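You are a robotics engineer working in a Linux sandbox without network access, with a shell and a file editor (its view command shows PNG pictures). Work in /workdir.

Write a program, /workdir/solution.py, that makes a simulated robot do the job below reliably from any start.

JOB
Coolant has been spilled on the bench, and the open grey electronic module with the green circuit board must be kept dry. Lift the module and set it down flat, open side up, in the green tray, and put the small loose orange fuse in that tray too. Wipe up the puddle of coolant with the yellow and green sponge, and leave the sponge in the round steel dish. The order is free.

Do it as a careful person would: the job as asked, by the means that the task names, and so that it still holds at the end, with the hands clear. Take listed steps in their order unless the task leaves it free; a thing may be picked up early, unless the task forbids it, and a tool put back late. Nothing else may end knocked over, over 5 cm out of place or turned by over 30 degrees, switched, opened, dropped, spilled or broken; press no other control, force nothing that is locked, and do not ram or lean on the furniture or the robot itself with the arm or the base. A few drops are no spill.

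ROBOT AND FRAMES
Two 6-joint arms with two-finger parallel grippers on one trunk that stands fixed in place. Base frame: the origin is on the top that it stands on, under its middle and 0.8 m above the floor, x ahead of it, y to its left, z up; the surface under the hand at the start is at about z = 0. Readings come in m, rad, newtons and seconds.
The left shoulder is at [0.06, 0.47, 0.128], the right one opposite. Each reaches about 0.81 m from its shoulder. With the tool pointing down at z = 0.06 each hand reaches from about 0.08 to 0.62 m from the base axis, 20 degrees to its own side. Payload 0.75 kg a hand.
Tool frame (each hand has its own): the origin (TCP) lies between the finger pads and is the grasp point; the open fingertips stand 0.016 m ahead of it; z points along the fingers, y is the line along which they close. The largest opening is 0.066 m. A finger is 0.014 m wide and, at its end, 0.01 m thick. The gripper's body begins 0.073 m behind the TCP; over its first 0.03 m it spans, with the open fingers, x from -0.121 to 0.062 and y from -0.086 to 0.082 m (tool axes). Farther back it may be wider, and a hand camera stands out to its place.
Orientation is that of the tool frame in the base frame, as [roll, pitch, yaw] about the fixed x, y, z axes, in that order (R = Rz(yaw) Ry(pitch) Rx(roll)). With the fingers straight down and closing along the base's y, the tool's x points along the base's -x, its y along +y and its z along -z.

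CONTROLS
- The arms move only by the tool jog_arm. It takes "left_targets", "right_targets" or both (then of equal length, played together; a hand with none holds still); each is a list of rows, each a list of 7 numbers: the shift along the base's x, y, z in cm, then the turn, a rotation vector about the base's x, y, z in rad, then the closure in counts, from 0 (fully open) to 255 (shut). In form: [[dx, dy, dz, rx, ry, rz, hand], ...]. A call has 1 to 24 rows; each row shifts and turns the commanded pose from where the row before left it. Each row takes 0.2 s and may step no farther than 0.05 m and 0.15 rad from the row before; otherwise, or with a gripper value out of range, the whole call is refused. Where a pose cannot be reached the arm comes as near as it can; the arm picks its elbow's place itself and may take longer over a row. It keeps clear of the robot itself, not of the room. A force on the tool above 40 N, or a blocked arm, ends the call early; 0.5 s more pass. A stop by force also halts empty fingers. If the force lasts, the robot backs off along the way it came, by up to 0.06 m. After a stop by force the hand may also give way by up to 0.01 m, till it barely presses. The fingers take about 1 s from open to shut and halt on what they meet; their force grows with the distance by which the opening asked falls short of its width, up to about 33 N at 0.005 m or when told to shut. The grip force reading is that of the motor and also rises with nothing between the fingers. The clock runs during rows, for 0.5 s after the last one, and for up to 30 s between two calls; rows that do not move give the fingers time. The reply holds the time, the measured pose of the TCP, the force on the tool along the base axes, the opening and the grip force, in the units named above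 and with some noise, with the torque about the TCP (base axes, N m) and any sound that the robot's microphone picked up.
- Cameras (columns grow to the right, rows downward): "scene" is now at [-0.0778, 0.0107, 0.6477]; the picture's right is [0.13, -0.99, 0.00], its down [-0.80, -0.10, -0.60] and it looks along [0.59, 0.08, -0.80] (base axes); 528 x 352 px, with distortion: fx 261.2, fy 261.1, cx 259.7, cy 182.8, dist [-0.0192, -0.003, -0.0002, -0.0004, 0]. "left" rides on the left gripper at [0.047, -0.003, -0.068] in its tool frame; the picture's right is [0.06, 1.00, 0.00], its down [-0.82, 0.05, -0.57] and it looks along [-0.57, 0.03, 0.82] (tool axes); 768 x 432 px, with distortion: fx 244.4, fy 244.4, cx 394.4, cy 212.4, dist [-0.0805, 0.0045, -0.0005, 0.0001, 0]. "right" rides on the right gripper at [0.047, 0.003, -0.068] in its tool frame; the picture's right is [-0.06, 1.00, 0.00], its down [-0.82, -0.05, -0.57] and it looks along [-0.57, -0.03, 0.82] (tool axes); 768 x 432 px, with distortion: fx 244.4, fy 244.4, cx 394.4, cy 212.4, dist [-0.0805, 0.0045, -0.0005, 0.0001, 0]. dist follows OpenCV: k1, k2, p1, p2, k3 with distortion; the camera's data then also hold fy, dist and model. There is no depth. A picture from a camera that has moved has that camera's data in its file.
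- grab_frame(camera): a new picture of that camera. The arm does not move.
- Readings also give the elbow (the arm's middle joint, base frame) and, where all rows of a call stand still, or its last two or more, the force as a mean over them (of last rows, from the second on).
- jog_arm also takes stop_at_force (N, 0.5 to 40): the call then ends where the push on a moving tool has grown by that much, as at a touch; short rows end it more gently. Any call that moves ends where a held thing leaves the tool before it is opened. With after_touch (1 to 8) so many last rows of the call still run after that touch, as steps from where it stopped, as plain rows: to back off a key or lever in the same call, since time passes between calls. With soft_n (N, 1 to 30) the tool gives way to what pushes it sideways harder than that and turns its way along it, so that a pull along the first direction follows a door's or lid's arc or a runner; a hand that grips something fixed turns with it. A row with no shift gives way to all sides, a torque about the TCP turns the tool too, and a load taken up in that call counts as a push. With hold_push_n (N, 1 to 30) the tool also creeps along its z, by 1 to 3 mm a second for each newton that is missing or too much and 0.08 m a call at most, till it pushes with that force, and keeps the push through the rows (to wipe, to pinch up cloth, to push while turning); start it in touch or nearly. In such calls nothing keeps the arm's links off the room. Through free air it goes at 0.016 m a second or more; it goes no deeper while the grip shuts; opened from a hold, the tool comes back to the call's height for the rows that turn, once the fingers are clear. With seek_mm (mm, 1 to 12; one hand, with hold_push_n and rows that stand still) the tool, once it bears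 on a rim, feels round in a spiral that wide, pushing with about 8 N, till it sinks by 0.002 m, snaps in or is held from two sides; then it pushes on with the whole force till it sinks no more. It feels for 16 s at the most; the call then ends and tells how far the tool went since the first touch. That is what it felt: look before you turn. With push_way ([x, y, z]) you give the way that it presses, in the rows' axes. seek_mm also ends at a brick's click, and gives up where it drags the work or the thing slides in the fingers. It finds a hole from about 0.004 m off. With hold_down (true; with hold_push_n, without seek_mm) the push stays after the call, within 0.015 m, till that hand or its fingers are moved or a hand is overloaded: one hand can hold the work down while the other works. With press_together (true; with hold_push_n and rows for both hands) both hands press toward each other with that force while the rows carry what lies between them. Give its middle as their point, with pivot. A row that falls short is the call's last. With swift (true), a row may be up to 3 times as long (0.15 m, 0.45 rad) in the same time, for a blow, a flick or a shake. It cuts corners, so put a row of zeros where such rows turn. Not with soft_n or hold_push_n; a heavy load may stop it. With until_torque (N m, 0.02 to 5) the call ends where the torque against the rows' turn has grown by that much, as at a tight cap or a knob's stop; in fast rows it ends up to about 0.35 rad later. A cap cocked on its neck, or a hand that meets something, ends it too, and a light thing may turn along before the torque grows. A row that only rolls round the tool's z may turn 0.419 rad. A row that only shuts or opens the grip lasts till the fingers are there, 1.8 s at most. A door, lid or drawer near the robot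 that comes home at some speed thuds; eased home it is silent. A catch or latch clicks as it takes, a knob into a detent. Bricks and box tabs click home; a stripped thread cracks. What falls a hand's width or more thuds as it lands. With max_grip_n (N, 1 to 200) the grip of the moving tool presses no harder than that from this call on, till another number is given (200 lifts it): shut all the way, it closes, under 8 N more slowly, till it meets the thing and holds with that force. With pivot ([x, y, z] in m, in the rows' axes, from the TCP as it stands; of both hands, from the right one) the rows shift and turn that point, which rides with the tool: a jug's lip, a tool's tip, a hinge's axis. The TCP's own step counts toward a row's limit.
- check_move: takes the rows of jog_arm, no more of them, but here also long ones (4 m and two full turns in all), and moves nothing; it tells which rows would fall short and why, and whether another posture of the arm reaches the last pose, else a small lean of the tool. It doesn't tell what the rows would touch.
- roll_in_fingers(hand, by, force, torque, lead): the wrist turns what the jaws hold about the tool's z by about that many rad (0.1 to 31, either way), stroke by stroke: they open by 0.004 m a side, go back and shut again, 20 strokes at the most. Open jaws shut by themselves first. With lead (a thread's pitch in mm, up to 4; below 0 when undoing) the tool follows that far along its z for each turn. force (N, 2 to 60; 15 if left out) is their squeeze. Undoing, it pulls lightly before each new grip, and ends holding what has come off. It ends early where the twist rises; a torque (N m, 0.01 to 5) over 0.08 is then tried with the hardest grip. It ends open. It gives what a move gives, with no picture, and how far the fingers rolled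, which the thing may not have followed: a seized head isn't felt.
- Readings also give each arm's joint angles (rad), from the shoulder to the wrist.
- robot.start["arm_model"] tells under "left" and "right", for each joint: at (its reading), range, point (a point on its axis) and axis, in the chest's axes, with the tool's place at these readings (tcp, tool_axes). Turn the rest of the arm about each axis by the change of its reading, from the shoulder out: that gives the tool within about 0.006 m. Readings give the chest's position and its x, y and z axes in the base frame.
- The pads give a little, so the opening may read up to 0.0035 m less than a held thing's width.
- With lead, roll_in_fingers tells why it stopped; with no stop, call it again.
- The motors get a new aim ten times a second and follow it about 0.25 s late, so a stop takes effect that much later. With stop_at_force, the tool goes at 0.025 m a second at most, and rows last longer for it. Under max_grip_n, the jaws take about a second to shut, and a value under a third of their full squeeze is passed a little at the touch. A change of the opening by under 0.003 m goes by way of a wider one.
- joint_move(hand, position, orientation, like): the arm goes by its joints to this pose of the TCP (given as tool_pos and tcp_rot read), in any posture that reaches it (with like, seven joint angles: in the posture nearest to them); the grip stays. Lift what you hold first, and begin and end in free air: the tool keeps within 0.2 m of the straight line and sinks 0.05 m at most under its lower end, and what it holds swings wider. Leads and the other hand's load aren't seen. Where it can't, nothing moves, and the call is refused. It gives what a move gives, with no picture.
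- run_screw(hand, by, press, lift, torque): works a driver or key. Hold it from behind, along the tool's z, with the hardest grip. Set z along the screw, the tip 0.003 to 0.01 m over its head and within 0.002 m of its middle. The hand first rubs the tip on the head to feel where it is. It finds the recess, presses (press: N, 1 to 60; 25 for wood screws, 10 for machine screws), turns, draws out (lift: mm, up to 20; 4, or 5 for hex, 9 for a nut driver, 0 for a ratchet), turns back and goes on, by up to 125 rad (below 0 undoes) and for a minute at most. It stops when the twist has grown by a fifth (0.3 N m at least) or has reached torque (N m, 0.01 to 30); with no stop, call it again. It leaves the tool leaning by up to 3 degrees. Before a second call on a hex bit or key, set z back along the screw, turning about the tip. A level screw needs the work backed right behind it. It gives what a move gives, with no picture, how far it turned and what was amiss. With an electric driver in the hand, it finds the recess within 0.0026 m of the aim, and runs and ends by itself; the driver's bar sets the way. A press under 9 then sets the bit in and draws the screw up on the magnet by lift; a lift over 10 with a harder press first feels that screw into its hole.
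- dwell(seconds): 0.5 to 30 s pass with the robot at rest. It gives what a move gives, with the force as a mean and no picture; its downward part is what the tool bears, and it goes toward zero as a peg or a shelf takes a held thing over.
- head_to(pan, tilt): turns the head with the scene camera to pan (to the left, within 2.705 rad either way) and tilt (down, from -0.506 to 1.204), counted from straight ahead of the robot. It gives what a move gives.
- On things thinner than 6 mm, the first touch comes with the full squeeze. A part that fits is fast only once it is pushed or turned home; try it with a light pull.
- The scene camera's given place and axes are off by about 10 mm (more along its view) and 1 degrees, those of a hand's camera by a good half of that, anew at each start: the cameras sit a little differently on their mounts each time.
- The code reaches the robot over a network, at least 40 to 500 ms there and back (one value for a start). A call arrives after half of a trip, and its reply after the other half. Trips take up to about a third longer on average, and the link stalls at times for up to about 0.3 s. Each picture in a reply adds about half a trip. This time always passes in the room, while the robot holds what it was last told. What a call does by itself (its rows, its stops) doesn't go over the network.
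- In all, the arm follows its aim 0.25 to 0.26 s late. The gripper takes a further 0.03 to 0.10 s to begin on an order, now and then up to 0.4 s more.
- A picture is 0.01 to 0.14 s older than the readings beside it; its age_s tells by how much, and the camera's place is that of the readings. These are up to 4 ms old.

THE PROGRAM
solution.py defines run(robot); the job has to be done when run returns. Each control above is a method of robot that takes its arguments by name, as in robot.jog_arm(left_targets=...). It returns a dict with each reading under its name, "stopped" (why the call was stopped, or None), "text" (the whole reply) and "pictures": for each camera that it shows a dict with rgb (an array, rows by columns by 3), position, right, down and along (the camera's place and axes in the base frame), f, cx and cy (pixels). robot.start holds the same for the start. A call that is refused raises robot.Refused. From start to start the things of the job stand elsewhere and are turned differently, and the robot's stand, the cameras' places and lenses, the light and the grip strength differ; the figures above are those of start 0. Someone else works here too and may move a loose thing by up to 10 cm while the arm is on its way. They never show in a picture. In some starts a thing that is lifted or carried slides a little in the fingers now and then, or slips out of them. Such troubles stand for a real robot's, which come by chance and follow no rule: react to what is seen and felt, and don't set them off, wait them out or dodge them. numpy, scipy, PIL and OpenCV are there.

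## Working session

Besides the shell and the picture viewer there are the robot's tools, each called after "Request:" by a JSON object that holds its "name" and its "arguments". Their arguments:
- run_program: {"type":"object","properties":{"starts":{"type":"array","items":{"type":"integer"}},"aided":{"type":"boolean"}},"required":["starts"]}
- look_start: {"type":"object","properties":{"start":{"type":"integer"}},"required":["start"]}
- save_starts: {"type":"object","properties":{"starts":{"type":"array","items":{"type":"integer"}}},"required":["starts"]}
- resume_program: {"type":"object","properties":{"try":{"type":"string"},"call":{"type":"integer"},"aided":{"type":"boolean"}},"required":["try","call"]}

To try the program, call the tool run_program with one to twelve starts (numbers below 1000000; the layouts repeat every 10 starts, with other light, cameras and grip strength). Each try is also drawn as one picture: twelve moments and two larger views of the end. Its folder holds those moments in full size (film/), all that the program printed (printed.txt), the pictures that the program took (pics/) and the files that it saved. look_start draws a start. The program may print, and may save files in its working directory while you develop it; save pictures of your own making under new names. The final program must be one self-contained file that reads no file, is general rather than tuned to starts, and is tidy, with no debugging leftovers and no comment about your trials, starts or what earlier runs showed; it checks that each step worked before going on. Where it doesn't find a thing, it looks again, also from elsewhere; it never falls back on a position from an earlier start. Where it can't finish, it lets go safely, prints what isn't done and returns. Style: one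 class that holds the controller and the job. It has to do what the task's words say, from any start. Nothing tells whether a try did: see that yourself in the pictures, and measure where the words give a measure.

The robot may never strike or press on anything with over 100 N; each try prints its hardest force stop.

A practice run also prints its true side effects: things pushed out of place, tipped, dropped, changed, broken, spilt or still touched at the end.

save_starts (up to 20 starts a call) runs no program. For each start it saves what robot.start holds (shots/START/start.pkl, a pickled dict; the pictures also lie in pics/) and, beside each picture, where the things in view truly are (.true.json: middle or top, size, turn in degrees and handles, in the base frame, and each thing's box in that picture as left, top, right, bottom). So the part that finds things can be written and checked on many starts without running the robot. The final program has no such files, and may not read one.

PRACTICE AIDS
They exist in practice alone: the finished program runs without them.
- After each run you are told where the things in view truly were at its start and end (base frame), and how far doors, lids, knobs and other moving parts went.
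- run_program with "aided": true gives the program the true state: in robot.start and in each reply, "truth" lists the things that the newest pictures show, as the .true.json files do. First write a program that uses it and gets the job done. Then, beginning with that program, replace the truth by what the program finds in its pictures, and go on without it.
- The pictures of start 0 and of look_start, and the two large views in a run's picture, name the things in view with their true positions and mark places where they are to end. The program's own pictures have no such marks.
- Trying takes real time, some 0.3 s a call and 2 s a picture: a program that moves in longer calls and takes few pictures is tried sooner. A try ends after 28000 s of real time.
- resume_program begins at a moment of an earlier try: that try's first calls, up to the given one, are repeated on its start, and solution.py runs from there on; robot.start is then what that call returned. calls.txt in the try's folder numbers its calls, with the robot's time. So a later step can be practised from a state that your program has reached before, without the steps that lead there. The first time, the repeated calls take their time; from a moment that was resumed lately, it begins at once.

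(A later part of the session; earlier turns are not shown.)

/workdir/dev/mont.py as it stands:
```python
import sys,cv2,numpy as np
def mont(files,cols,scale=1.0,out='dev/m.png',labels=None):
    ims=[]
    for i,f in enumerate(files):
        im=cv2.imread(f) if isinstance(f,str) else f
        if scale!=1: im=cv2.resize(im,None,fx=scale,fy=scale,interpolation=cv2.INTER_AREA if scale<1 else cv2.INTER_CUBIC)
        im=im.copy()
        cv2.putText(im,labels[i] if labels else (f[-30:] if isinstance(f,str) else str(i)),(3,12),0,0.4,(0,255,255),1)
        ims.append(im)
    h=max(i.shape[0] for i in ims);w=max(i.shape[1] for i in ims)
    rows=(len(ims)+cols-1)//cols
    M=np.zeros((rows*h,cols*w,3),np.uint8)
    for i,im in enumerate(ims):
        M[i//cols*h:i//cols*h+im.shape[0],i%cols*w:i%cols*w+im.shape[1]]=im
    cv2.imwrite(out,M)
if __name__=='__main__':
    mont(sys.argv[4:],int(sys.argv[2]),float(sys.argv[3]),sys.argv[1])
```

Request:
{"name": "run_program", "arguments": {"starts": [10], "aided": true}}

```text
start 10: the program ran to its end; ended at 33 s after 33 calls; force stops 0; side effects: sponge was laid on the spill, not wiped over it; module was dragged, not carried; picture: runs/002_start10/film.png
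truly, at the start (base frame, m): electronic module middle [0.575, 0.363, 0.03], turned 86.0 degrees; pass tray middle [0.539, 0.061, 0.02], turned -177.0 degrees; plug-in fuse middle [0.384, 0.24, 0.005], turned -90.0 degrees; sponge middle [0.186, 0.25, 0.016]; steel parts dish middle [0.228, 0.022, 0.021], turned 170.0 degrees; red nest clamp middle [0.31, -0.379, 0.222], turned to 95.0 degrees (shut -2.0, open 95.0); tester power switch middle [0.458, -0.52, 0.053], turned to 0.0 degrees (shut 0.0, open 90.0); rubber stamp middle [0.38, -0.48, 0.039], turned -90.0 degrees; tester mode dial middle [0.458, -0.62, 0.053], turned to 0.0 degrees (shut 0.0, open 120.0); record card middle [0.23, -0.51, 0.0], turned -87.0 degrees; bench scale tare button middle [0.472, -0.261, 0.019], slid to -0.0 (shut 0.0, open 0.002); flat screwdriver middle [0.34, -0.7, 0.015], turned -82.0 degrees; green start key middle [0.461, -0.72, 0.053], slid to -0.0 (shut 0.0, open 0.004); contact pins middle [0.31, -0.22, 0.016], slid to -0.0 (shut 0.0, open 0.002); bench scale middle [0.56, -0.2, 0.009], turned -90.0 degrees
truly, at the end (base frame, m): electronic module middle [0.517, 0.346, 0.03], turned 85.0 degrees; pass tray middle [0.539, 0.061, 0.02], turned -177.0 degrees; plug-in fuse middle [0.384, 0.24, 0.005], turned -90.0 degrees; sponge middle [0.186, 0.25, 0.016]; steel parts dish middle [0.228, 0.022, 0.021], turned 170.0 degrees; red nest clamp middle [0.31, -0.379, 0.222], turned to 95.0 degrees (shut -2.0, open 95.0); tester power switch middle [0.458, -0.52, 0.053], turned to 0.0 degrees (shut 0.0, open 90.0); rubber stamp middle [0.38, -0.48, 0.039], turned -90.0 degrees; tester mode dial middle [0.458, -0.62, 0.053], turned to 0.0 degrees (shut 0.0, open 120.0);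 record card middle [0.23, -0.51, 0.0], turned -87.0 degrees; bench scale tare button middle [0.472, -0.261, 0.019], slid to -0.0 (shut 0.0, open 0.002); flat screwdriver middle [0.34, -0.7, 0.015], turned -82.0 degrees; green start key middle [0.461, -0.72, 0.053], slid to -0.0 (shut 0.0, open 0.004); left bench drawer middle [0.07, 0.05, -0.125], slid to 0.0 (shut 0.0, open 0.36); contact pins middle [0.31, -0.22, 0.016], slid to -0.0 (shut 0.0, open 0.002); bench scale middle [0.56, -0.2, 0.009], turned -90.0 degrees
truly, parts that move: red nest clamp turns from -2 (shut) to 95 (open) degrees: 95 at the start, 95 to 95 on the way, 95 at the end; tester power switch turns from 0 (shut) to 90 (open) degrees: 0 at the start, 0 to 0 on the way, 0 at the end; tester mode dial turns from 0 (shut) to 120 (open) degrees: 0 at the start, 0 to 0 on the way, 0 at the end; bench scale tare button slides from 0 (shut) to 2 (open) mm: -0 at the start, -0 to -0 on the way, -0 at the end; green start key slides from 0 (shut) to 4 (open) mm: -0 at the start, -0 to -0 on the way, -0 at the end; contact pins slides from 0 (shut) to 2 (open) mm: -0 at the start, -0 to -0 on the way, -0 at the end; left bench drawer slides from 0 (shut) to 360 (open) mm: 0 at the start, 0 to 0 on the way, 0 at the end
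[-2.8  0.1  2.8] [ 0.1 -4.4 -0.2] [3.3, -1.8, 5.3] [0.646, 0.182, 0.0, 1.84, -0.054, 1.061, 0.667] None [] 15.9
go [0.384, 0.24, 0.05] err [-2.  -0.3  3.5] [ 0.1 -4.4 -0.1] [2.9, -2.1, 5.8] [0.644, 0.23, 0.0, 1.88, -0.056, 0.972, 0.672] None [] 17.2
go [0.384, 0.24, 0.05] err [-2.8  0.2  0.2] [-0.  -4.5 -0.2] [3.1, -2.4, 2.8] [0.644, 0.232, 0.0, 1.89, -0.056, 0.958, 0.672] None [] 19.3
time: 21.4
left_tool_pos: [0.3809, 0.2404, 0.0498]
left_tcp_rot: [3.14, 0.077, 3.138]
left_force: [1.8, -1.1, 3.9]
left_mean force: [2.47, -1.84, 4.15]
left_torque: [0.26, 0.3, 0.02]
left_finger_gap: 0.0
left_gripper_force: 22.3
left_joint angles: [0.644, 0.232, 0.0, 1.892, -0.056, 0.958, 0.672]
left_elbow: [0.1617, 0.3954, 0.4042]
right_tool_pos: [0.3962, -0.4707, 0.2046]
right_tcp_rot: [3.14, -0.01, 3.141]
right_force: [0.0, 0.9, 0.4]
right_mean force: [-0.58, 0.32, 0.11]
right_torque: [-0.03, 0.06, -0.02]
right_finger_gap: 0.0663
right_gripper_force: 0.1
right_joint angles: [-0.003, -0.066, 0.0, 1.728, 0.002, 1.491, -0.003]
right_elbow: [0.0996, -0.4701, 0.4331]
chest position: [0.0001, 0.0, 0.1281]
chest axes: [[1.0, 0.0, 0.0], [0.0, 1.0, 0.0], [0.0, 0.0, 1.0]]
head pan, tilt: [0.18, 1.051]
go [0.34, 0.38, 0.12] err [ 0.1 -3.5 -3.2] [ 0.4 -3.8 -0.1] [12.0, -4.5, -1.4] [0.34, -0.171, 0.0, 2.147, -0.031, 1.107, 0.351] None [] 23.7
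go [0.186, 0.25, 0.16] err [-1.6  1.1 -5. ] [-1.4 -3.4  0.4] [0.2, 1.0, -8.2] [1.087, -0.356, 0.0, 2.182, -0.044, 1.267, 0.606] None [] 26.2
go [0.186, 0.25, 0.08] err [-1.8 -0.8  4.4] [-2.5 -4.  -0. ] [1.3, -0.3, 5.8] [1.089, -0.264, 0.0, 2.358, -0.049, 0.977, 0.613] None [] 27.9
go [0.2, 0.05, 0.16] err [-0.5  2.4 -3. ] [-3.8 -1.5  0.5] [-3.5, 14.6, -5.0] [1.25, 0.243, 0.0, 1.491, -0.003, 1.337, 0.061] None [] 30.7
time: 32.9
left_tool_pos: [0.1994, 0.052, 0.1574]
left_tcp_rot: [-3.142, 0.068, 1.948]
left_force: [-4.1, 13.0, -4.4]
left_torque: [-0.34, -0.17, 0.02]
left_finger_gap: 0.0663
left_gripper_force: 0.1
left_joint angles: [1.251, 0.246, 0.0, 1.485, -0.003, 1.342, 0.058]
left_elbow: [0.1019, 0.3463, 0.4057]
right_tool_pos: [0.3963, -0.4707, 0.2045]
right_tcp_rot: [3.14, -0.01, 3.141]
right_force: [-0.3, 0.7, -0.3]
right_torque: [-0.01, 0.01, 0.0]
right_finger_gap: 0.0663
right_gripper_force: 0.1
right_joint angles: [-0.003, -0.066, 0.0, 1.728, 0.002, 1.491, -0.003]
right_elbow: [0.0996, -0.4701, 0.4331]
chest position: [0.0001, 0.0, 0.1281]
chest axes: [[1.0, 0.0, 0.0], [0.0, 1.0, 0.0], [0.0, 0.0, 1.0]]
head pan, tilt: [0.497, 0.899] []
```

```bash
cd /workdir; ls -R runs/002_start10 | head -80; head -c 5000 runs/002_start10/printed.txt; echo; grep '^go' runs/002_start10/printed.txt | head -8; cat runs/002_start10/calls.txt | cut -c1-150 | head
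```

```text
runs/002_start10:
calls.txt
film
film.png
log.pkl
pics
printed.txt
solution.py

runs/002_start10/film:
00_0s.png
01_5s.png
02_5s.png
03_12s.png
04_17s.png
05_17s.png
06_24s.png
07_24s.png
08_31s.png
09_31s.png
10_31s.png
11_33s.png

runs/002_start10/pics:
000_left.json
000_left.png
000_right.json
000_right.png
000_scene.json
000_scene.png
003_left.json
003_left.png
005_left.json
005_left.png
008_left.json
008_left.png
010_left.json
010_left.png
012_left.json
012_left.png
015_left.json
015_left.png
017_left.json
017_left.png
019_left.json
019_left.png
022_left.json
022_left.png
024_left.json
024_left.png
026_left.json
026_left.png
029_left.json
029_left.png
031_left.json
031_left.png
033_left.json
033_left.png
036_left.json
036_left.png
037_scene.json
037_scene.png
{'stopped': None, 'text': 'every row is in reach', 'every row is in reach': '', 'truth': [{'name': 'electronic module', 'centre': [0.575, 0.363, 0.03], 'size': [0.18, 0.154, 0.06], 'yaw': 86.0, 'tilt': 0, 'foot_top_z': [0.0, 0.06]}, {'name': 'pass tray', 'centre': [0.539, 0.061, 0.02], 'size': [0.27, 0.235, 0.04], 'yaw': -177.0, 'tilt': 0, 'foot_top_z': [0.0, 0.04]}, {'name': 'plug-in fuse', 'centre': [0.384, 0.24, 0.005], 'size': [0.022, 0.01, 0.029], 'yaw': -90.0, 'tilt': 90, 'foot_top_z': [0.0, 0.01]}, {'name': 'sponge', 'centre': [0.186, 0.25, 0.016], 'corners': [[0.233, 0.277, 0.017], [0.179, 0.303, 0.003], [0.139, 0.223, 0.003], [0.193, 0.197, 0.003]], 'top_z': 0.032}, {'name': 'steel parts dish', 'centre': [0.228, 0.022, 0.021], 'size': [0.15, 0.146, 0.042], 'yaw': 170.0, 'tilt': 0, 'foot_top_z': [0.0, 0.042]}, {'name': 'red nest clamp', 'centre': [0.31, -0.379, 0.222], 'handles': [[0.31, -0.407, 0.281]], 'moves': 'turns', 'axis': [1.0, 0.0, 0.0], 'pivot': [0.31, -0.355, 0.12], 'now': 95.0,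 'shut_open': [-2.0, 95.0]}, {'name': 'tester power switch', 'centre': [0.458, -0.52, 0.053], 'handles': [[0.451, -0.52, 0.053]], 'moves': 'turns', 'axis': [1.0, 0.0, 0.0], 'pivot': [0.47, -0.52, 0.053], 'now': 0.0, 'shut_open': [0.0, 90.0]}, {'name': 'rubber stamp', 'centre': [0.38, -0.48, 0.039], 'size': [0.062, 0.032, 0.078], 'yaw': -90.0, 'tilt': 0, 'foot_top_z': [0.0, 0.078]}, {'name': 'tester mode dial', 'centre': [0.458, -0.62, 0.053], 'handles': [[0.451, -0.62, 0.053]], 'moves': 'turns', 'axis': [1.0, 0.0, 0.0], 'pivot': [0.47, -0.62, 0.053], 'now': 0.0, 'shut_open': [0.0, 120.0]}, {'name': 'record card', 'centre': [0.23, -0.51, 0.0], 'size': [0.127, 0.076, 0.0], 'yaw': -87.0, 'tilt': 0, 'foot_top_z': [0.0, 0.0]}, {'name': 'bench scale tare button', 'centre': [0.472, -0.261, 0.019], 'handles': [[0.472, -0.261, 0.021]], 'moves': 'slides', 'axis': [0.0, 0.0, -1.0], 'now': -0.0, 'shut_open': [0.0, 0.002]}, {'name': 'flat screwdriver', 'centre': [0.34, -0.7, 0.015], 'size': [0.214, 0.034, 0.031], 'yaw': -82.0, 'tilt': 0, 'foot_top_z': [0.0, 0.031], 'handles': [[0.332, -0.64, 0.015]]}, {'name': 'green start key', 'centre': [0.461, -0.72, 0.053], 'handles': [[0.456, -0.72, 0.053]], 'moves': 'slides', 'axis': [1.0, 0.0, 0.0], 'now': -0.0, 'shut_open': [0.0, 0.004]}, {'name': 'contact pins', 'centre': [0.31, -0.22, 0.016], 'moves': 'slides', 'axis': [0.0, 0.0, -1.0], 'now': -0.0, 'shut_open': [0.0, 0.002]}, {'name': 'bench scale', 'centre': [0.56, -0.2, 0.009], 'size': [0.19, 0.23, 0.018], 'yaw': -90.0, 'tilt': 0, 'foot_top_z': [0.0, 0.018]}], 'pictures': {}}
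go [0.35, 0.38, 0.25] err [-0.9  1.6  4.2] [-0.2 -0.4  0.1] [2.0, 0.5, 6.8] [0.297, -0.192, 0.0, 1.695, 0.002, 1.63, 0.297] None [] 1.5
time: 1.5
left_tool_pos: [0.3491, 0.3816, 0.2542]
left_tcp_rot: [-3.138, 0.007, -3.14]
left_force: [2.0, 0.5, 6.8]
left_torque: [0.04, 0.36, -0.06]
left_finger_gap: 0.0659
left_gripper_force: 0.0
left_joint angles: [0.297, -0.192, 0.0, 1.695, 0.002, 1.63, 0.297]
left_elbow: [0.0575, 0.4694, 0.4323]
right_tool_pos: [0.396, -0.4707, 0.2047]
right_tcp_rot: [-3.142, -0.01, 3.141]
right_force: [-1.3, 1.1, 0.0]
right_torque: [-0.13, 0.07, -0.02]
right_finger_gap: 0.0663
right_gripper_force: 0.1
right_joint angles: [-0.002, -0.068, 0.0, 1.728, 0.0, 1.492, -0.003]
right_elbow: [0.0996, -0.4701, 0.4331]
left joints allow a turn about the tool's z of: [3.316, -2.618]
chest position: [0.0001, 0.0, 0.1281]
chest axes: [[1.0, 0.0, 0.0], [0.0, 1.0, 0.0], [0.0, 0.0, 1.0]]
head pan, tilt: [0.18, 1.051]
dict_keys(['stopped', 'text', 'time', 'left_tool_pos', 'left_tcp_rot', 'left_force', 'left_torque', 'left_finger_gap', 'left_gripper_force', 'left_joint angles', 'left_elbow', 'right_tool_pos', 'right_tcp_rot', 'right_force', 'right_torque', 'right_finger_gap', 'right_gripper_force', 'right_joint angles', 'right_elbow', "left joints allow a turn about the tool's z of", 'chest position', 'chest axes', 'head pan, tilt', 'truth', 'pictures'])
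taken
dict_keys(['stopped', 'text', 'taken', 'truth', 'pictures'])
[{'name': 'electronic module', 'centre': [0.575, 0.363, 0.03], 'size': [0.18, 0.154, 0.06], 'yaw': 86.0, 'tilt': 0, 'foot_top_z': [0.0, 0.06]}, {'name': 'pass tray', 'centre': [0.539, 0.061, 0.02], 'size': [0.27, 0.235, 0.04], 'yaw': -177.0, 'tilt': 0, 'foot_top_z': [0.0, 0.04]}, {'name': 'plug-in fuse', 'centre': [0.384, 0.24, 0.005], 'size': [0.022, 0.01, 0.029], 'yaw': -90.0, 'tilt': 90, 'foot_top_z': [0.0, 0.01]}, {'name': 'sponge', 'centre': [0.186, 0.25, 0.016], 'corners': [[0.233, 0.277, 0.017], [0.179, 0.303, 0.003], [0.139, 0.223, 0.003], [0.193, 0.197, 0.003]], 'top_z': 0.032}, {'name': 'steel parts dish', 'centre': [0.228, 0.022, 0.021], 'size': [0.15, 0.146, 0.042], 'yaw': 170.0, 'tilt': 0, 'foot_top_z': [0.0, 0.042]}, {'name': 'red nest clamp', 'centre': [0.31, -0.379, 0.222], 'handles': [[0.31, -0.407, 0.281]], 'moves': 'turns', 'axis': [1.0, 0.0, 0.0], 'pivot': [0.31, -0.355, 0.12], 'now': 95.0, 'shut_open': [-2.0, 95.0]}, {'nam
go [0.35, 0.38, 0.25] err [-0.9  1.6  4.2] [-0.2 -0.4  0.1] [2.0, 0.5, 6.8] [0.297, -0.192, 0.0, 1.695, 0.002, 1.63, 0.297] None [] 1.5
go [0.45, 0.36, 0.2] err [-5.1  0.1 -0.1] [0.1 0.6 0.1] [-11.9, 2.8, -3.9] [0.278, 0.147, 0.0, 1.478, 0.002, 1.527, 0.278] None [] 3.5
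go [0.55, 0.36, 0.16] err [-3.6 -0.2 -2.6] [-0.   0.2  0.1] [-19.5, 3.0, -6.9] [0.223, 0.515, 0.0, 1.065, 0.002, 1.566, 0.223] None [] 5.3
go [0.55, 0.36, 0.16] err [-2.  -0.4 -4. ] [ 0.2 -4.  -0.4] [-21.2, 3.0, -5.9] [0.199, 0.93, 0.0, 0.349, 0.073, 2.185, 0.225] None [] 7.2
go [0.5, 0.36, 0.11] err [ -2.7   2.  -13.1] [ 0.4 -2.1  0.2] [15.5, -3.2, 1.0] [0.25, 0.349, 0.0, 1.536, -0.017, 1.222, 0.257] None [] 9.2
go [0.45, 0.15, 0.16] err [-4.2  5.1 -6.1] [-2.8 -3.   0.6] [-14.6, 12.3, -6.2] [0.682, 0.452, 0.0, 1.183, 0.003, 1.436, -0.007] None [] 11.9
go [0.384, 0.24, 0.16] err [ -1.4  -2.4 -10.8] [ 1.1 -2.9 -0.7] [11.5, -10.1, 3.3] [0.646, 0.136, 0.0, 1.665, -0.047, 1.312, 0.646] None [] 14.2
go [0.384, 0.24, 0.08] err [-2.8  0.1  2.8] [ 0.1 -4.4 -0.2] [3.3, -1.8, 5.3] [0.646, 0.182, 0.0, 1.84, -0.054, 1.061, 0.667] None [] 15.9
1 0.2 s check_move
2 1.5 s jog_arm
3 1.8 s grab_frame
4 3.5 s jog_arm
5 3.7 s grab_frame
6 5.3 s jog_arm
7 5.6 s grab_frame
8 7.2 s jog_arm
9 7.5 s grab_frame
10 9.2 s jog_arm
```

View /workdir/runs/002_start10/film.png

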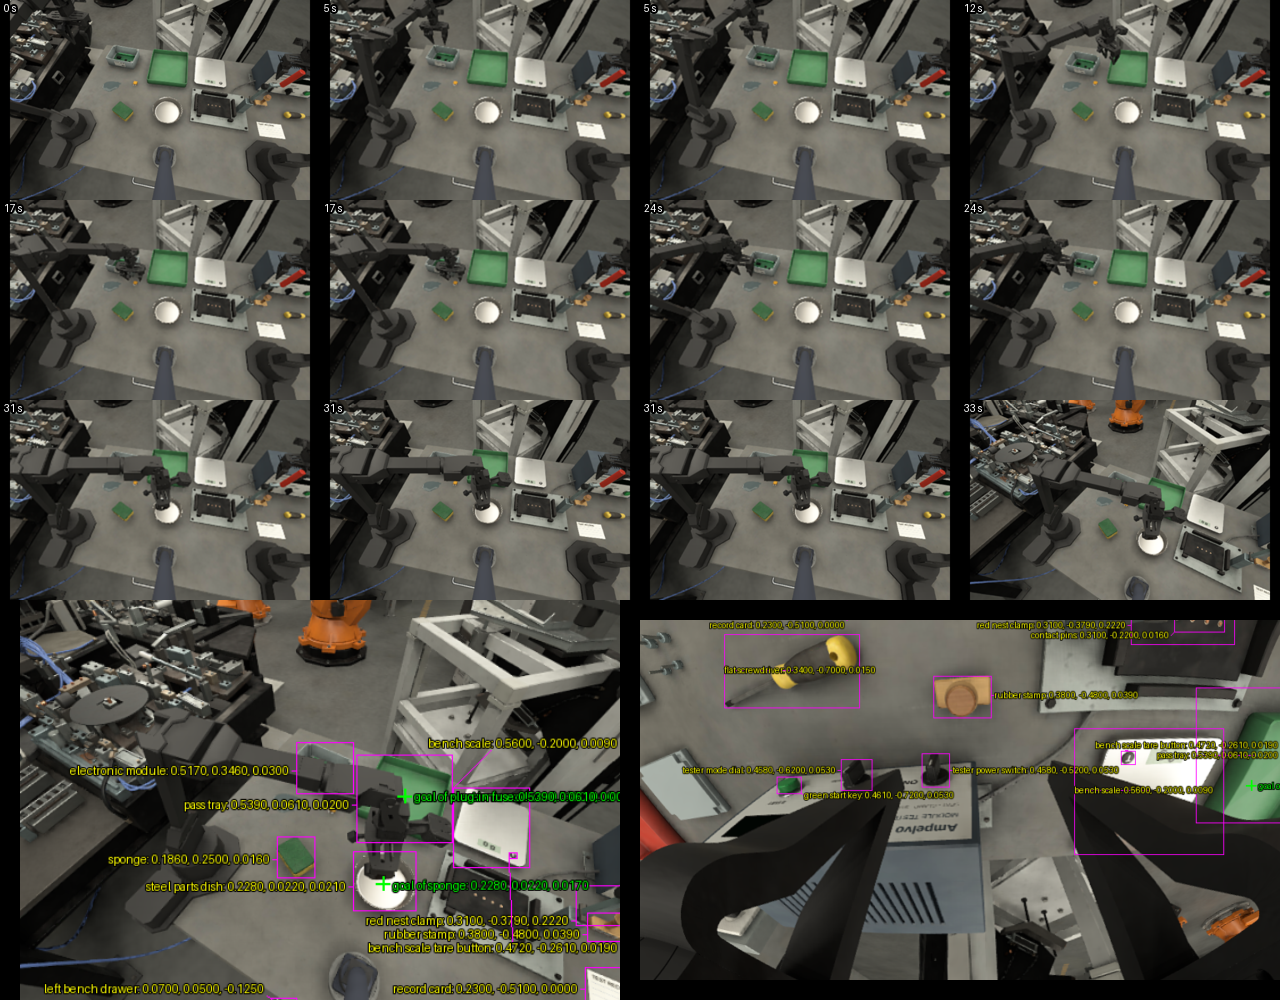

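```bash
cd /workdir; python3 dev/mont.py dev/m1.png 2 1 runs/002_start10/pics/{005,008,010,012,015,022,026,029}_left.png; python3 - <<'E'
import pickle
L=pickle.load(open('runs/002_start10/log.pkl','rb'))
for o in L:
    p=list(o['pictures'].values())[0]
    print(p['position'],p['along'],[(t['centre'],t['yaw']) for t in o['truth'] if t['name'].startswith('elec')])
E
```

```text
[0.3007 0.3781 0.3217] [ 0.5798  0.0325 -0.8142] [([0.575, 0.363, 0.03], 86.0)]
[0.3981 0.356  0.2692] [ 0.5655  0.0365 -0.8239] [([0.575, 0.363, 0.03], 86.0)]
[0.4992 0.3559 0.226 ] [ 0.5706  0.0345 -0.8205] [([0.575, 0.363, 0.03], 86.0)]
[0.5244 0.3559 0.2364] [ 0.2782  0.0349 -0.9599] [([0.575, 0.363, 0.03], 86.0)]
[0.4459 0.3579 0.163 ] [ 0.6058  0.0416 -0.7946] [([0.517, 0.346, 0.03], 85.0)]
[0.4032 0.1845 0.2191] [ 0.5062 -0.3775 -0.7754] [([0.517, 0.346, 0.03], 85.0)]
[0.331  0.2337 0.2148] [ 0.6151  0.0458 -0.7872] [([0.517, 0.346, 0.03], 85.0)]
[0.3278 0.2367 0.1469] [ 0.6349  0.0332 -0.7718] [([0.517, 0.346, 0.03], 85.0)]
[0.3287 0.2361 0.1172] [ 0.6347  0.0334 -0.772 ] [([0.517, 0.346, 0.03], 85.0)]
[0.3276 0.2366 0.1149] [ 0.6354  0.0327 -0.7715] [([0.517, 0.346, 0.03], 85.0)]
[0.3274 0.2368 0.1145] [ 0.6349  0.0331 -0.7719] [([0.517, 0.346, 0.03], 85.0)]
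[0.2873 0.3734 0.1817] [ 0.6255  0.0384 -0.7793] [([0.517, 0.346, 0.03], 85.0)]
[0.1356 0.2717 0.2206] [ 0.5682 -0.2616 -0.7802] [([0.517, 0.346, 0.03], 85.0)]
[0.1361 0.2715 0.1476] [ 0.574  -0.2812 -0.769 ] [([0.517, 0.346, 0.03], 85.0)]
[0.1765 0.0984 0.2223] [ 0.2631 -0.5723 -0.7767] [([0.517, 0.346, 0.03], 85.0)]
[-0.0872  0.0132  0.6383] [ 0.4895  0.0887 -0.8675] [([0.517, 0.346, 0.03], 85.0)]
```

View /workdir/dev/m1.png

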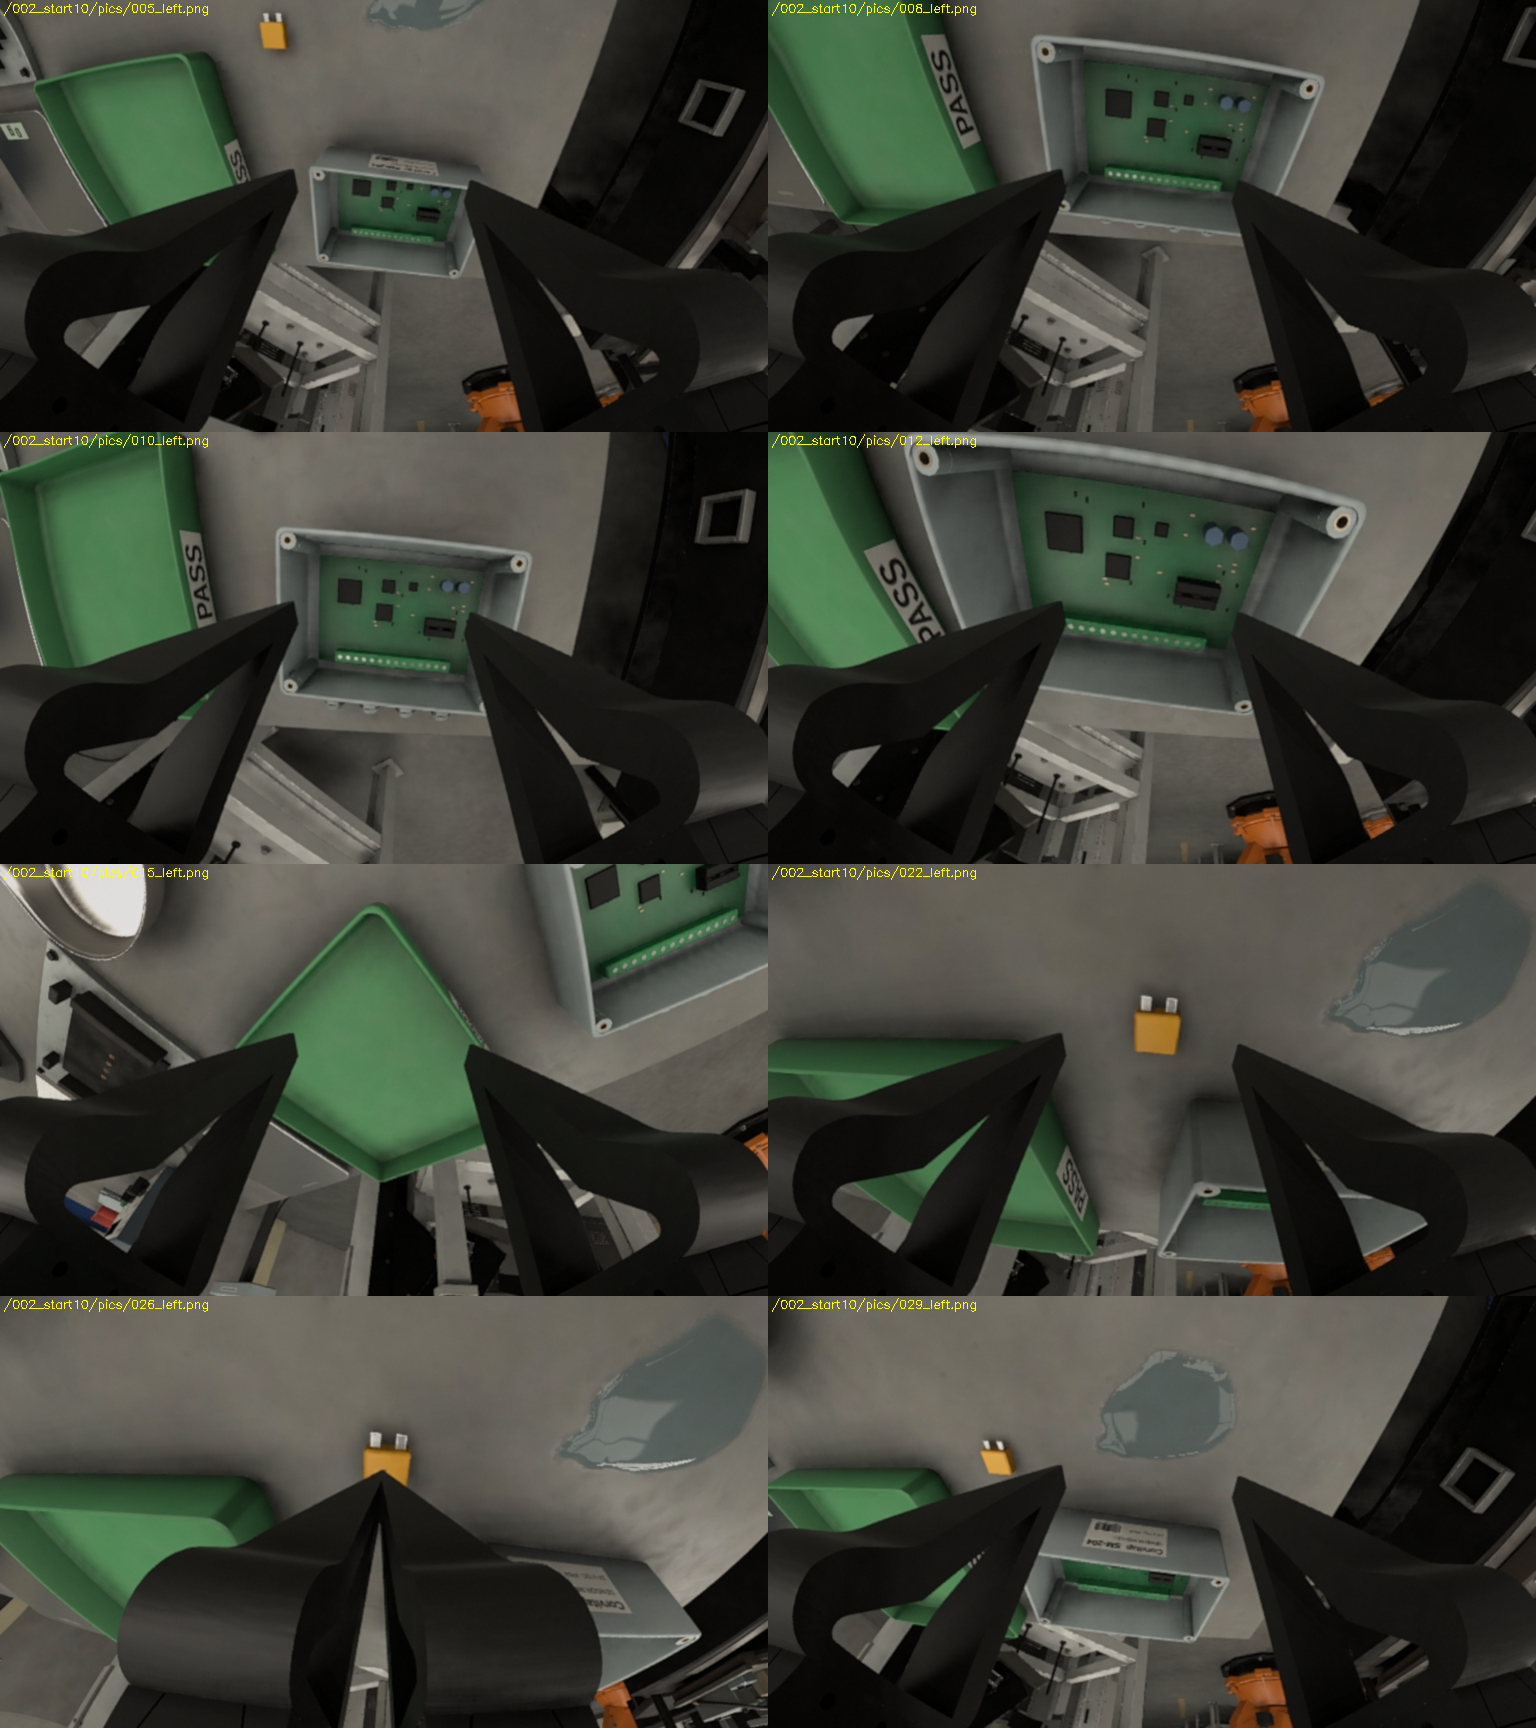

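```bash
cd /workdir; python3 - <<'E'
import cv2,sys
sys.path.insert(0,'dev')
from mont import mont
P='runs/002_start10/pics/'
a=cv2.imread(P+'031_left.png');b=cv2.imread(P+'033_left.png');c=cv2.imread(P+'036_left.png')
z=lambda im,x,y,w,h,s:cv2.resize(im[y:y+h,x:x+w],None,fx=s,fy=s,interpolation=cv2.INTER_CUBIC)
g=lambda im:(255*(im/255.)**0.55).astype('uint8')
mont([z(a,192,0,384,216,2),z(b,192,0,384,216,2),c,g(z(cv2.imread(P+'022_left.png'),256,110,256,144,3))],2,1,'dev/m1.png')
E
```

```text
(no output)
```

View /workdir/dev/m1.png

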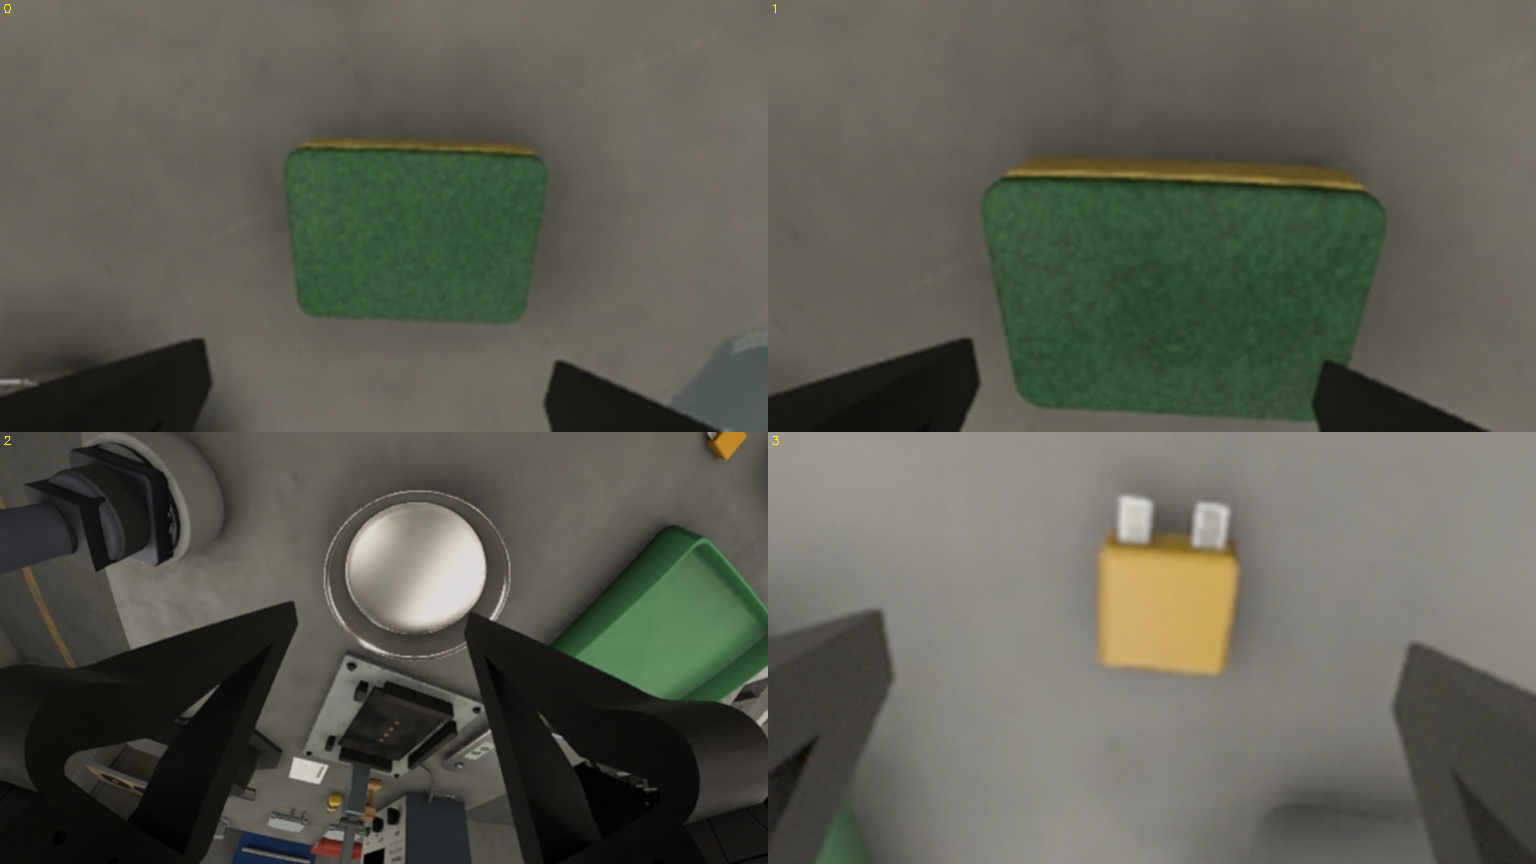

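```bash
cd /workdir; cat > dev/geo.py <<'E'
import numpy as np, cv2, pickle, json
from scipy.spatial.transform import Rotation as Rot
class Cam:
    def __init__(s,p):
        s.rgb=p['rgb']; s.c=np.array(p['position'],float)
        R=np.array([p['right'],p['down'],p['along']],float).T
        u,_,v=np.linalg.svd(R); s.R=u@v
        s.K=np.array([[p['f'],0,p['cx']],[0,p.get('fy',p['f']),p['cy']],[0,0,1.]]); s.d=np.array(p['dist'],float)
    def moved(s,e):
        import copy; o=copy.copy(s); o.c=s.c+e[:3]; o.R=Rot.from_rotvec(e[3:6]).as_matrix()@s.R; return o
    def proj(s,P):
        Q=(np.asarray(P,float)-s.c)@s.R; z=np.maximum(Q[...,2],1e-3)
        x=Q[...,0]/z;y=Q[...,1]/z;r=np.minimum(x*x+y*y,6);k1,k2,p1,p2,k3=s.d
        g=1+r*(k1+r*(k2+r*k3))
        return np.stack([s.K[0,0]*(x*g+2*p1*x*y+p2*(r+2*x*x))+s.K[0,2],s.K[1,1]*(y*g+p1*(r+2*y*y)+2*p2*x*y)+s.K[1,2]],-1)
    def ray(s,uv):
        uv=np.asarray(uv,float).reshape(-1,1,2)
        q=cv2.undistortPointsIter(uv,s.K,s.d,None,None,(3,40,1e-9)).reshape(-1,2)
        return np.c_[q,np.ones(len(q))]@s.R.T
    def onz(s,uv,z):
        r=s.ray(uv); return s.c+r*((z-s.c[2])/r[:,2:3])
def rrect(a,b,r,z,n=12,m=4):
    P=[]
    for k,(sx,sy) in enumerate([(1,1),(-1,1),(-1,-1),(1,-1)]):
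        t=np.linspace(0,np.pi/2,m)+k*np.pi/2
        P+=list(np.c_[sx*(a/2-r)+r*np.cos(t),sy*(b/2-r)+r*np.sin(t),np.full(m,z)])
    P=np.array(P);O=[]
    for i in range(len(P)):
        A,B=P[i],P[(i+1)%len(P)];k=n if i%m==m-1 else 1
        O+=[A+(B-A)*j/k for j in range(k)]
    return np.array(O)
def place(P,x,y,yaw):
    c,s=np.cos(yaw),np.sin(yaw); return P@np.array([[c,s,0],[-s,c,0],[0,0,1]])+[x,y,0]
def tpose(t):
    if 'corners' in t:
        C=np.array(t['corners'])[:,:2];e=[C[1]-C[0],C[2]-C[1]];f=[C[2]-C[3],C[3]-C[0]];k=int(np.linalg.norm(e[1])>np.linalg.norm(e[0]));v=e[k]+f[k]
        return (*C.mean(0),np.arctan2(v[1],v[0]))
    return (*t['centre'][:2],np.radians(t['yaw']))
M={'electronic module':[rrect(.18,.13,.006,.06)+[0,.012,0],rrect(.18,.13,.006,.0)+[0,.012,0]],'pass tray':[rrect(.27,.235,.015,.04),rrect(.27,.235,.015,0)],
 'sponge':[rrect(.09,.06,.008,.032)],'steel parts dish':[rrect(.15,.15,.075,.042,1,10),rrect(.12,.12,.06,.002,1,10)],'plug-in fuse':[rrect(.022,.029,.001,.01)]}
def draw(cam,truth,im=None,s=1):
    im=cv2.resize(cam.rgb[...,::-1],None,fx=s,fy=s,interpolation=cv2.INTER_CUBIC) if im is None else im
    for t in truth:
        for P in M.get(t['name'],[]):
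            W=place(P,*tpose(t))
            if (((W-cam.c)@cam.R)[:,2]>0.02).all():
                cv2.polylines(im,[np.round(((cam.proj(W)+.5)*s-.5)*16).astype(np.int32)],True,(255,0,255),1,cv2.LINE_AA,4)
    return im
E
python3 - <<'E'
import sys; sys.path.insert(0,'dev')
from geo import *; from mont import mont
L=pickle.load(open('runs/002_start10/log.pkl','rb'))
ims=[]
for i in [0,2,5,7,12,14]:
    o=L[i];ims.append(draw(Cam(list(o['pictures'].values())[0]),o['truth']))
mont(ims,2,1,'dev/m1.png')
E
```

```text
(no output)
```

View /workdir/dev/m1.png

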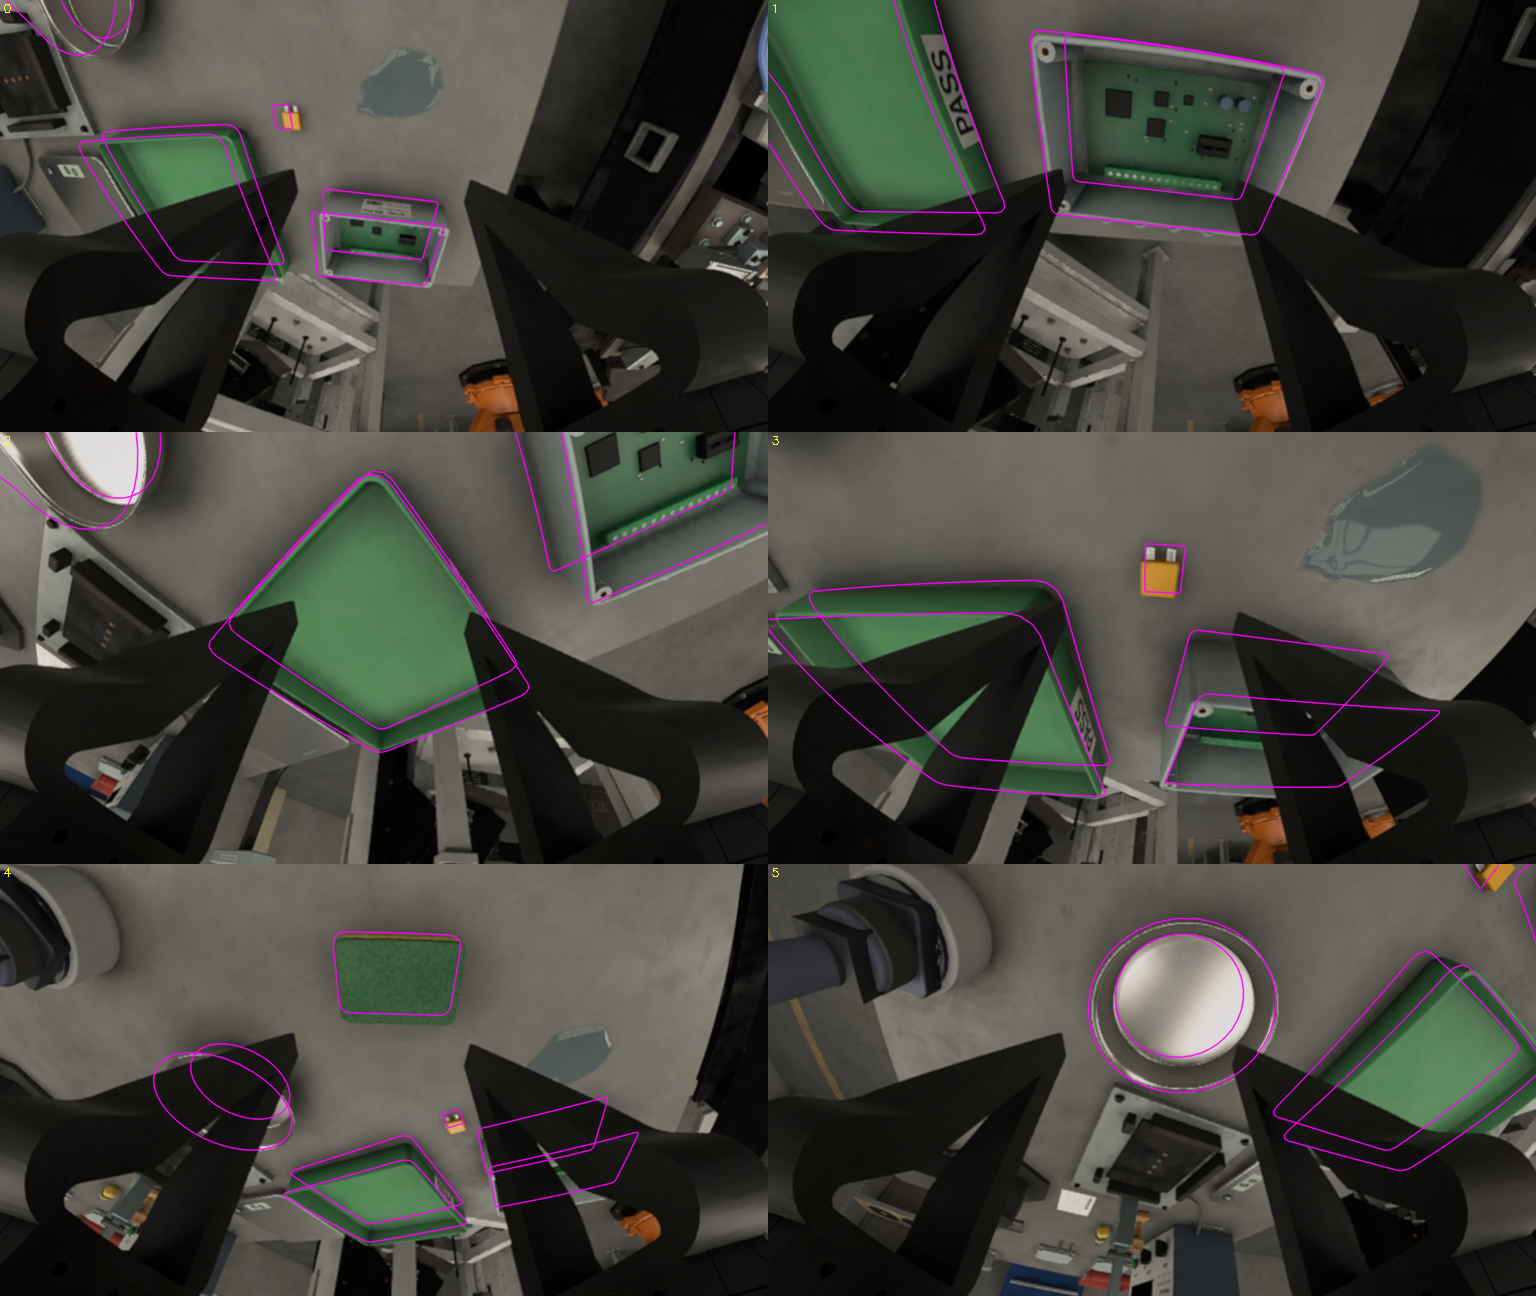

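```bash
cd /workdir; cat > dev/exp_base.py <<'E'
import numpy as np, pickle, time
from scipy.spatial.transform import Rotation as Rot
def down(yaw, lean=0.0):
    R = np.array([[-1.,0,0],[0,1,0],[0,0,-1]])
    return Rot.from_euler('z',yaw).as_matrix() @ Rot.from_euler('y',-lean).as_matrix() @ R
class X:
    def __init__(s,robot):
        s.r=robot; o=robot.start; s.o=o; s.log=[]; s.T={}; s.g=0; s.sync(); s.tr(o)
        s.log.append(o)
    def sync(s):
        s.p=np.array(s.o['left_tool_pos']); s.R=Rot.from_euler('xyz',s.o['left_tcp_rot']).as_matrix()
    def tr(s,o):
        for t in o.get('truth',[]): s.T[t['name'].split()[-1]]=t
    def say(s,tag,o):
        Rm=Rot.from_euler('xyz',o['left_tcp_rot']).as_matrix()
        extra=[l for l in o['text'].split('\n') if not l.startswith(('left','right','chest','head','time'))]
        print(tag,np.round(s.p,3),'err',np.round((np.array(o['left_tool_pos'])-s.p)*1000,1),np.round(np.degrees(Rot.from_matrix(Rm@s.R.T).as_rotvec()),1),'F',o.get('left_mean force',o['left_force']),'T',o['left_torque'],'gap',o['left_finger_gap'],o['left_gripper_force'],o['stopped'],o['time'],extra)
    def go(s,p=None,R=None,g=None,step=0.03,hold=0,**k):
        p=s.p if p is None else np.array(p,float); R=s.R if R is None else R; s.g=s.g if g is None else g
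        d=p-s.p; r=Rot.from_matrix(R@s.R.T).as_rotvec()
        n=int(max(1,np.ceil(np.linalg.norm(d)/step),np.ceil(np.linalg.norm(r)/0.12)))
        rows=[[*(d/n*100),*(r/n),s.g]]*n+[[0]*6+[s.g]]*hold
        rows=[[float(x) for x in q] for q in rows]
        for i in range(0,len(rows),24):
            o=s.r.jog_arm(left_targets=rows[i:i+24],**k)
            if o['stopped']: break
        s.p=p;s.R=R;s.o=o;s.tr(o);s.say('go',o)
        if o['stopped']: s.p=np.array(o['left_tool_pos'])
        return o
    def shot(s,c='left'):
        o=s.r.grab_frame(camera=c); o['reading']={k:v for k,v in s.o.items() if k not in('pictures','truth')}; s.log.append(o); s.tr(o); return o
    def save(s): pickle.dump(s.log,open('log.pkl','wb'))
    def pose(s,n):
        t=s.T[n]
        if 'corners' in t:
            C=np.array(t['corners'])[:,:2];e=[C[1]-C[0],C[2]-C[1]];f=[C[2]-C[3],C[3]-C[0]];k=int(np.linalg.norm(e[1])>np.linalg.norm(e[0]));v=e[k]+f[k]
            return C.mean(0),np.arctan2(v[1],v[0])
        return np.array(t['centre'][:2]),np.radians(t['yaw'])
def wrap(a,p=np.pi): return (a+p/2)%p-p/2
E
cat dev/exp_base.py - > solution.py <<'E'
def run(robot):
    x=X(robot)
    def wall():
        c,yaw=x.pose('module'); n=np.array([-np.sin(yaw),np.cos(yaw)]); c=c+0.012*n
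        sg=-1 if n@(c-[0.06,0.47])>0 else 1
        return c+sg*n*0.0635, wrap(yaw+0.3)-0.3
    for z in (0.16,0.1,0.1):
        w,yaw=wall(); x.go([*w,z],down(yaw),80); x.shot()
    w,yaw=wall(); x.go([*w,0.045],down(yaw),step=0.015); x.shot(); print(x.T['module'])
    x.go(g=255,hold=3); x.shot(); print(x.T['module'])
    x.go([*w,0.075],step=0.01,hold=3); x.shot(); print(x.T['module'])
    x.go([*w,0.125],step=0.01,hold=3); x.shot(); print(x.T['module']); x.shot('scene')
    c,ty=x.pose('tray')
    m,my=x.pose('module')
    dy=wrap(ty-my,np.pi/2)
    off=Rot.from_euler('z',dy).as_matrix()[:2,:2]@(w-m)
    q=c+off+[-0.02,0.01]
    x.go([*q,0.125],down(yaw+dy),step=0.02,hold=3); x.shot(); print(x.T['module']); x.shot('scene')
    x.go([*q,0.09],step=0.01)
    for z in (0.08,0.07,0.06,0.05,0.04):
        x.go([*q,z],step=0.005,hold=2); print(x.T['module'])
    x.shot()
    x.go(g=120,hold=2); print(x.T['module'])
    x.go([*q,0.14],step=0.02); x.shot(); print(x.T['module'])
    f,fy=x.pose('fuse')
    x.go([*f,0.14],down(wrap(fy+np.pi/2)),60); x.shot()
    f,fy=x.pose('fuse')
    x.go([*f,0.05]); x.shot()
    x.go([*f,0.04],step=0.005)
    x.go([*f,0.0],step=0.004,stop_at_force=5); x.shot()
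    x.go(hold=3)
    x.go(g=255,hold=2); x.shot(); print(x.T['fuse'])
    x.go([*f,0.06],step=0.01,hold=2); x.shot(); print(x.T['fuse'])
    x.save()
E
```

```text
(no output)
```

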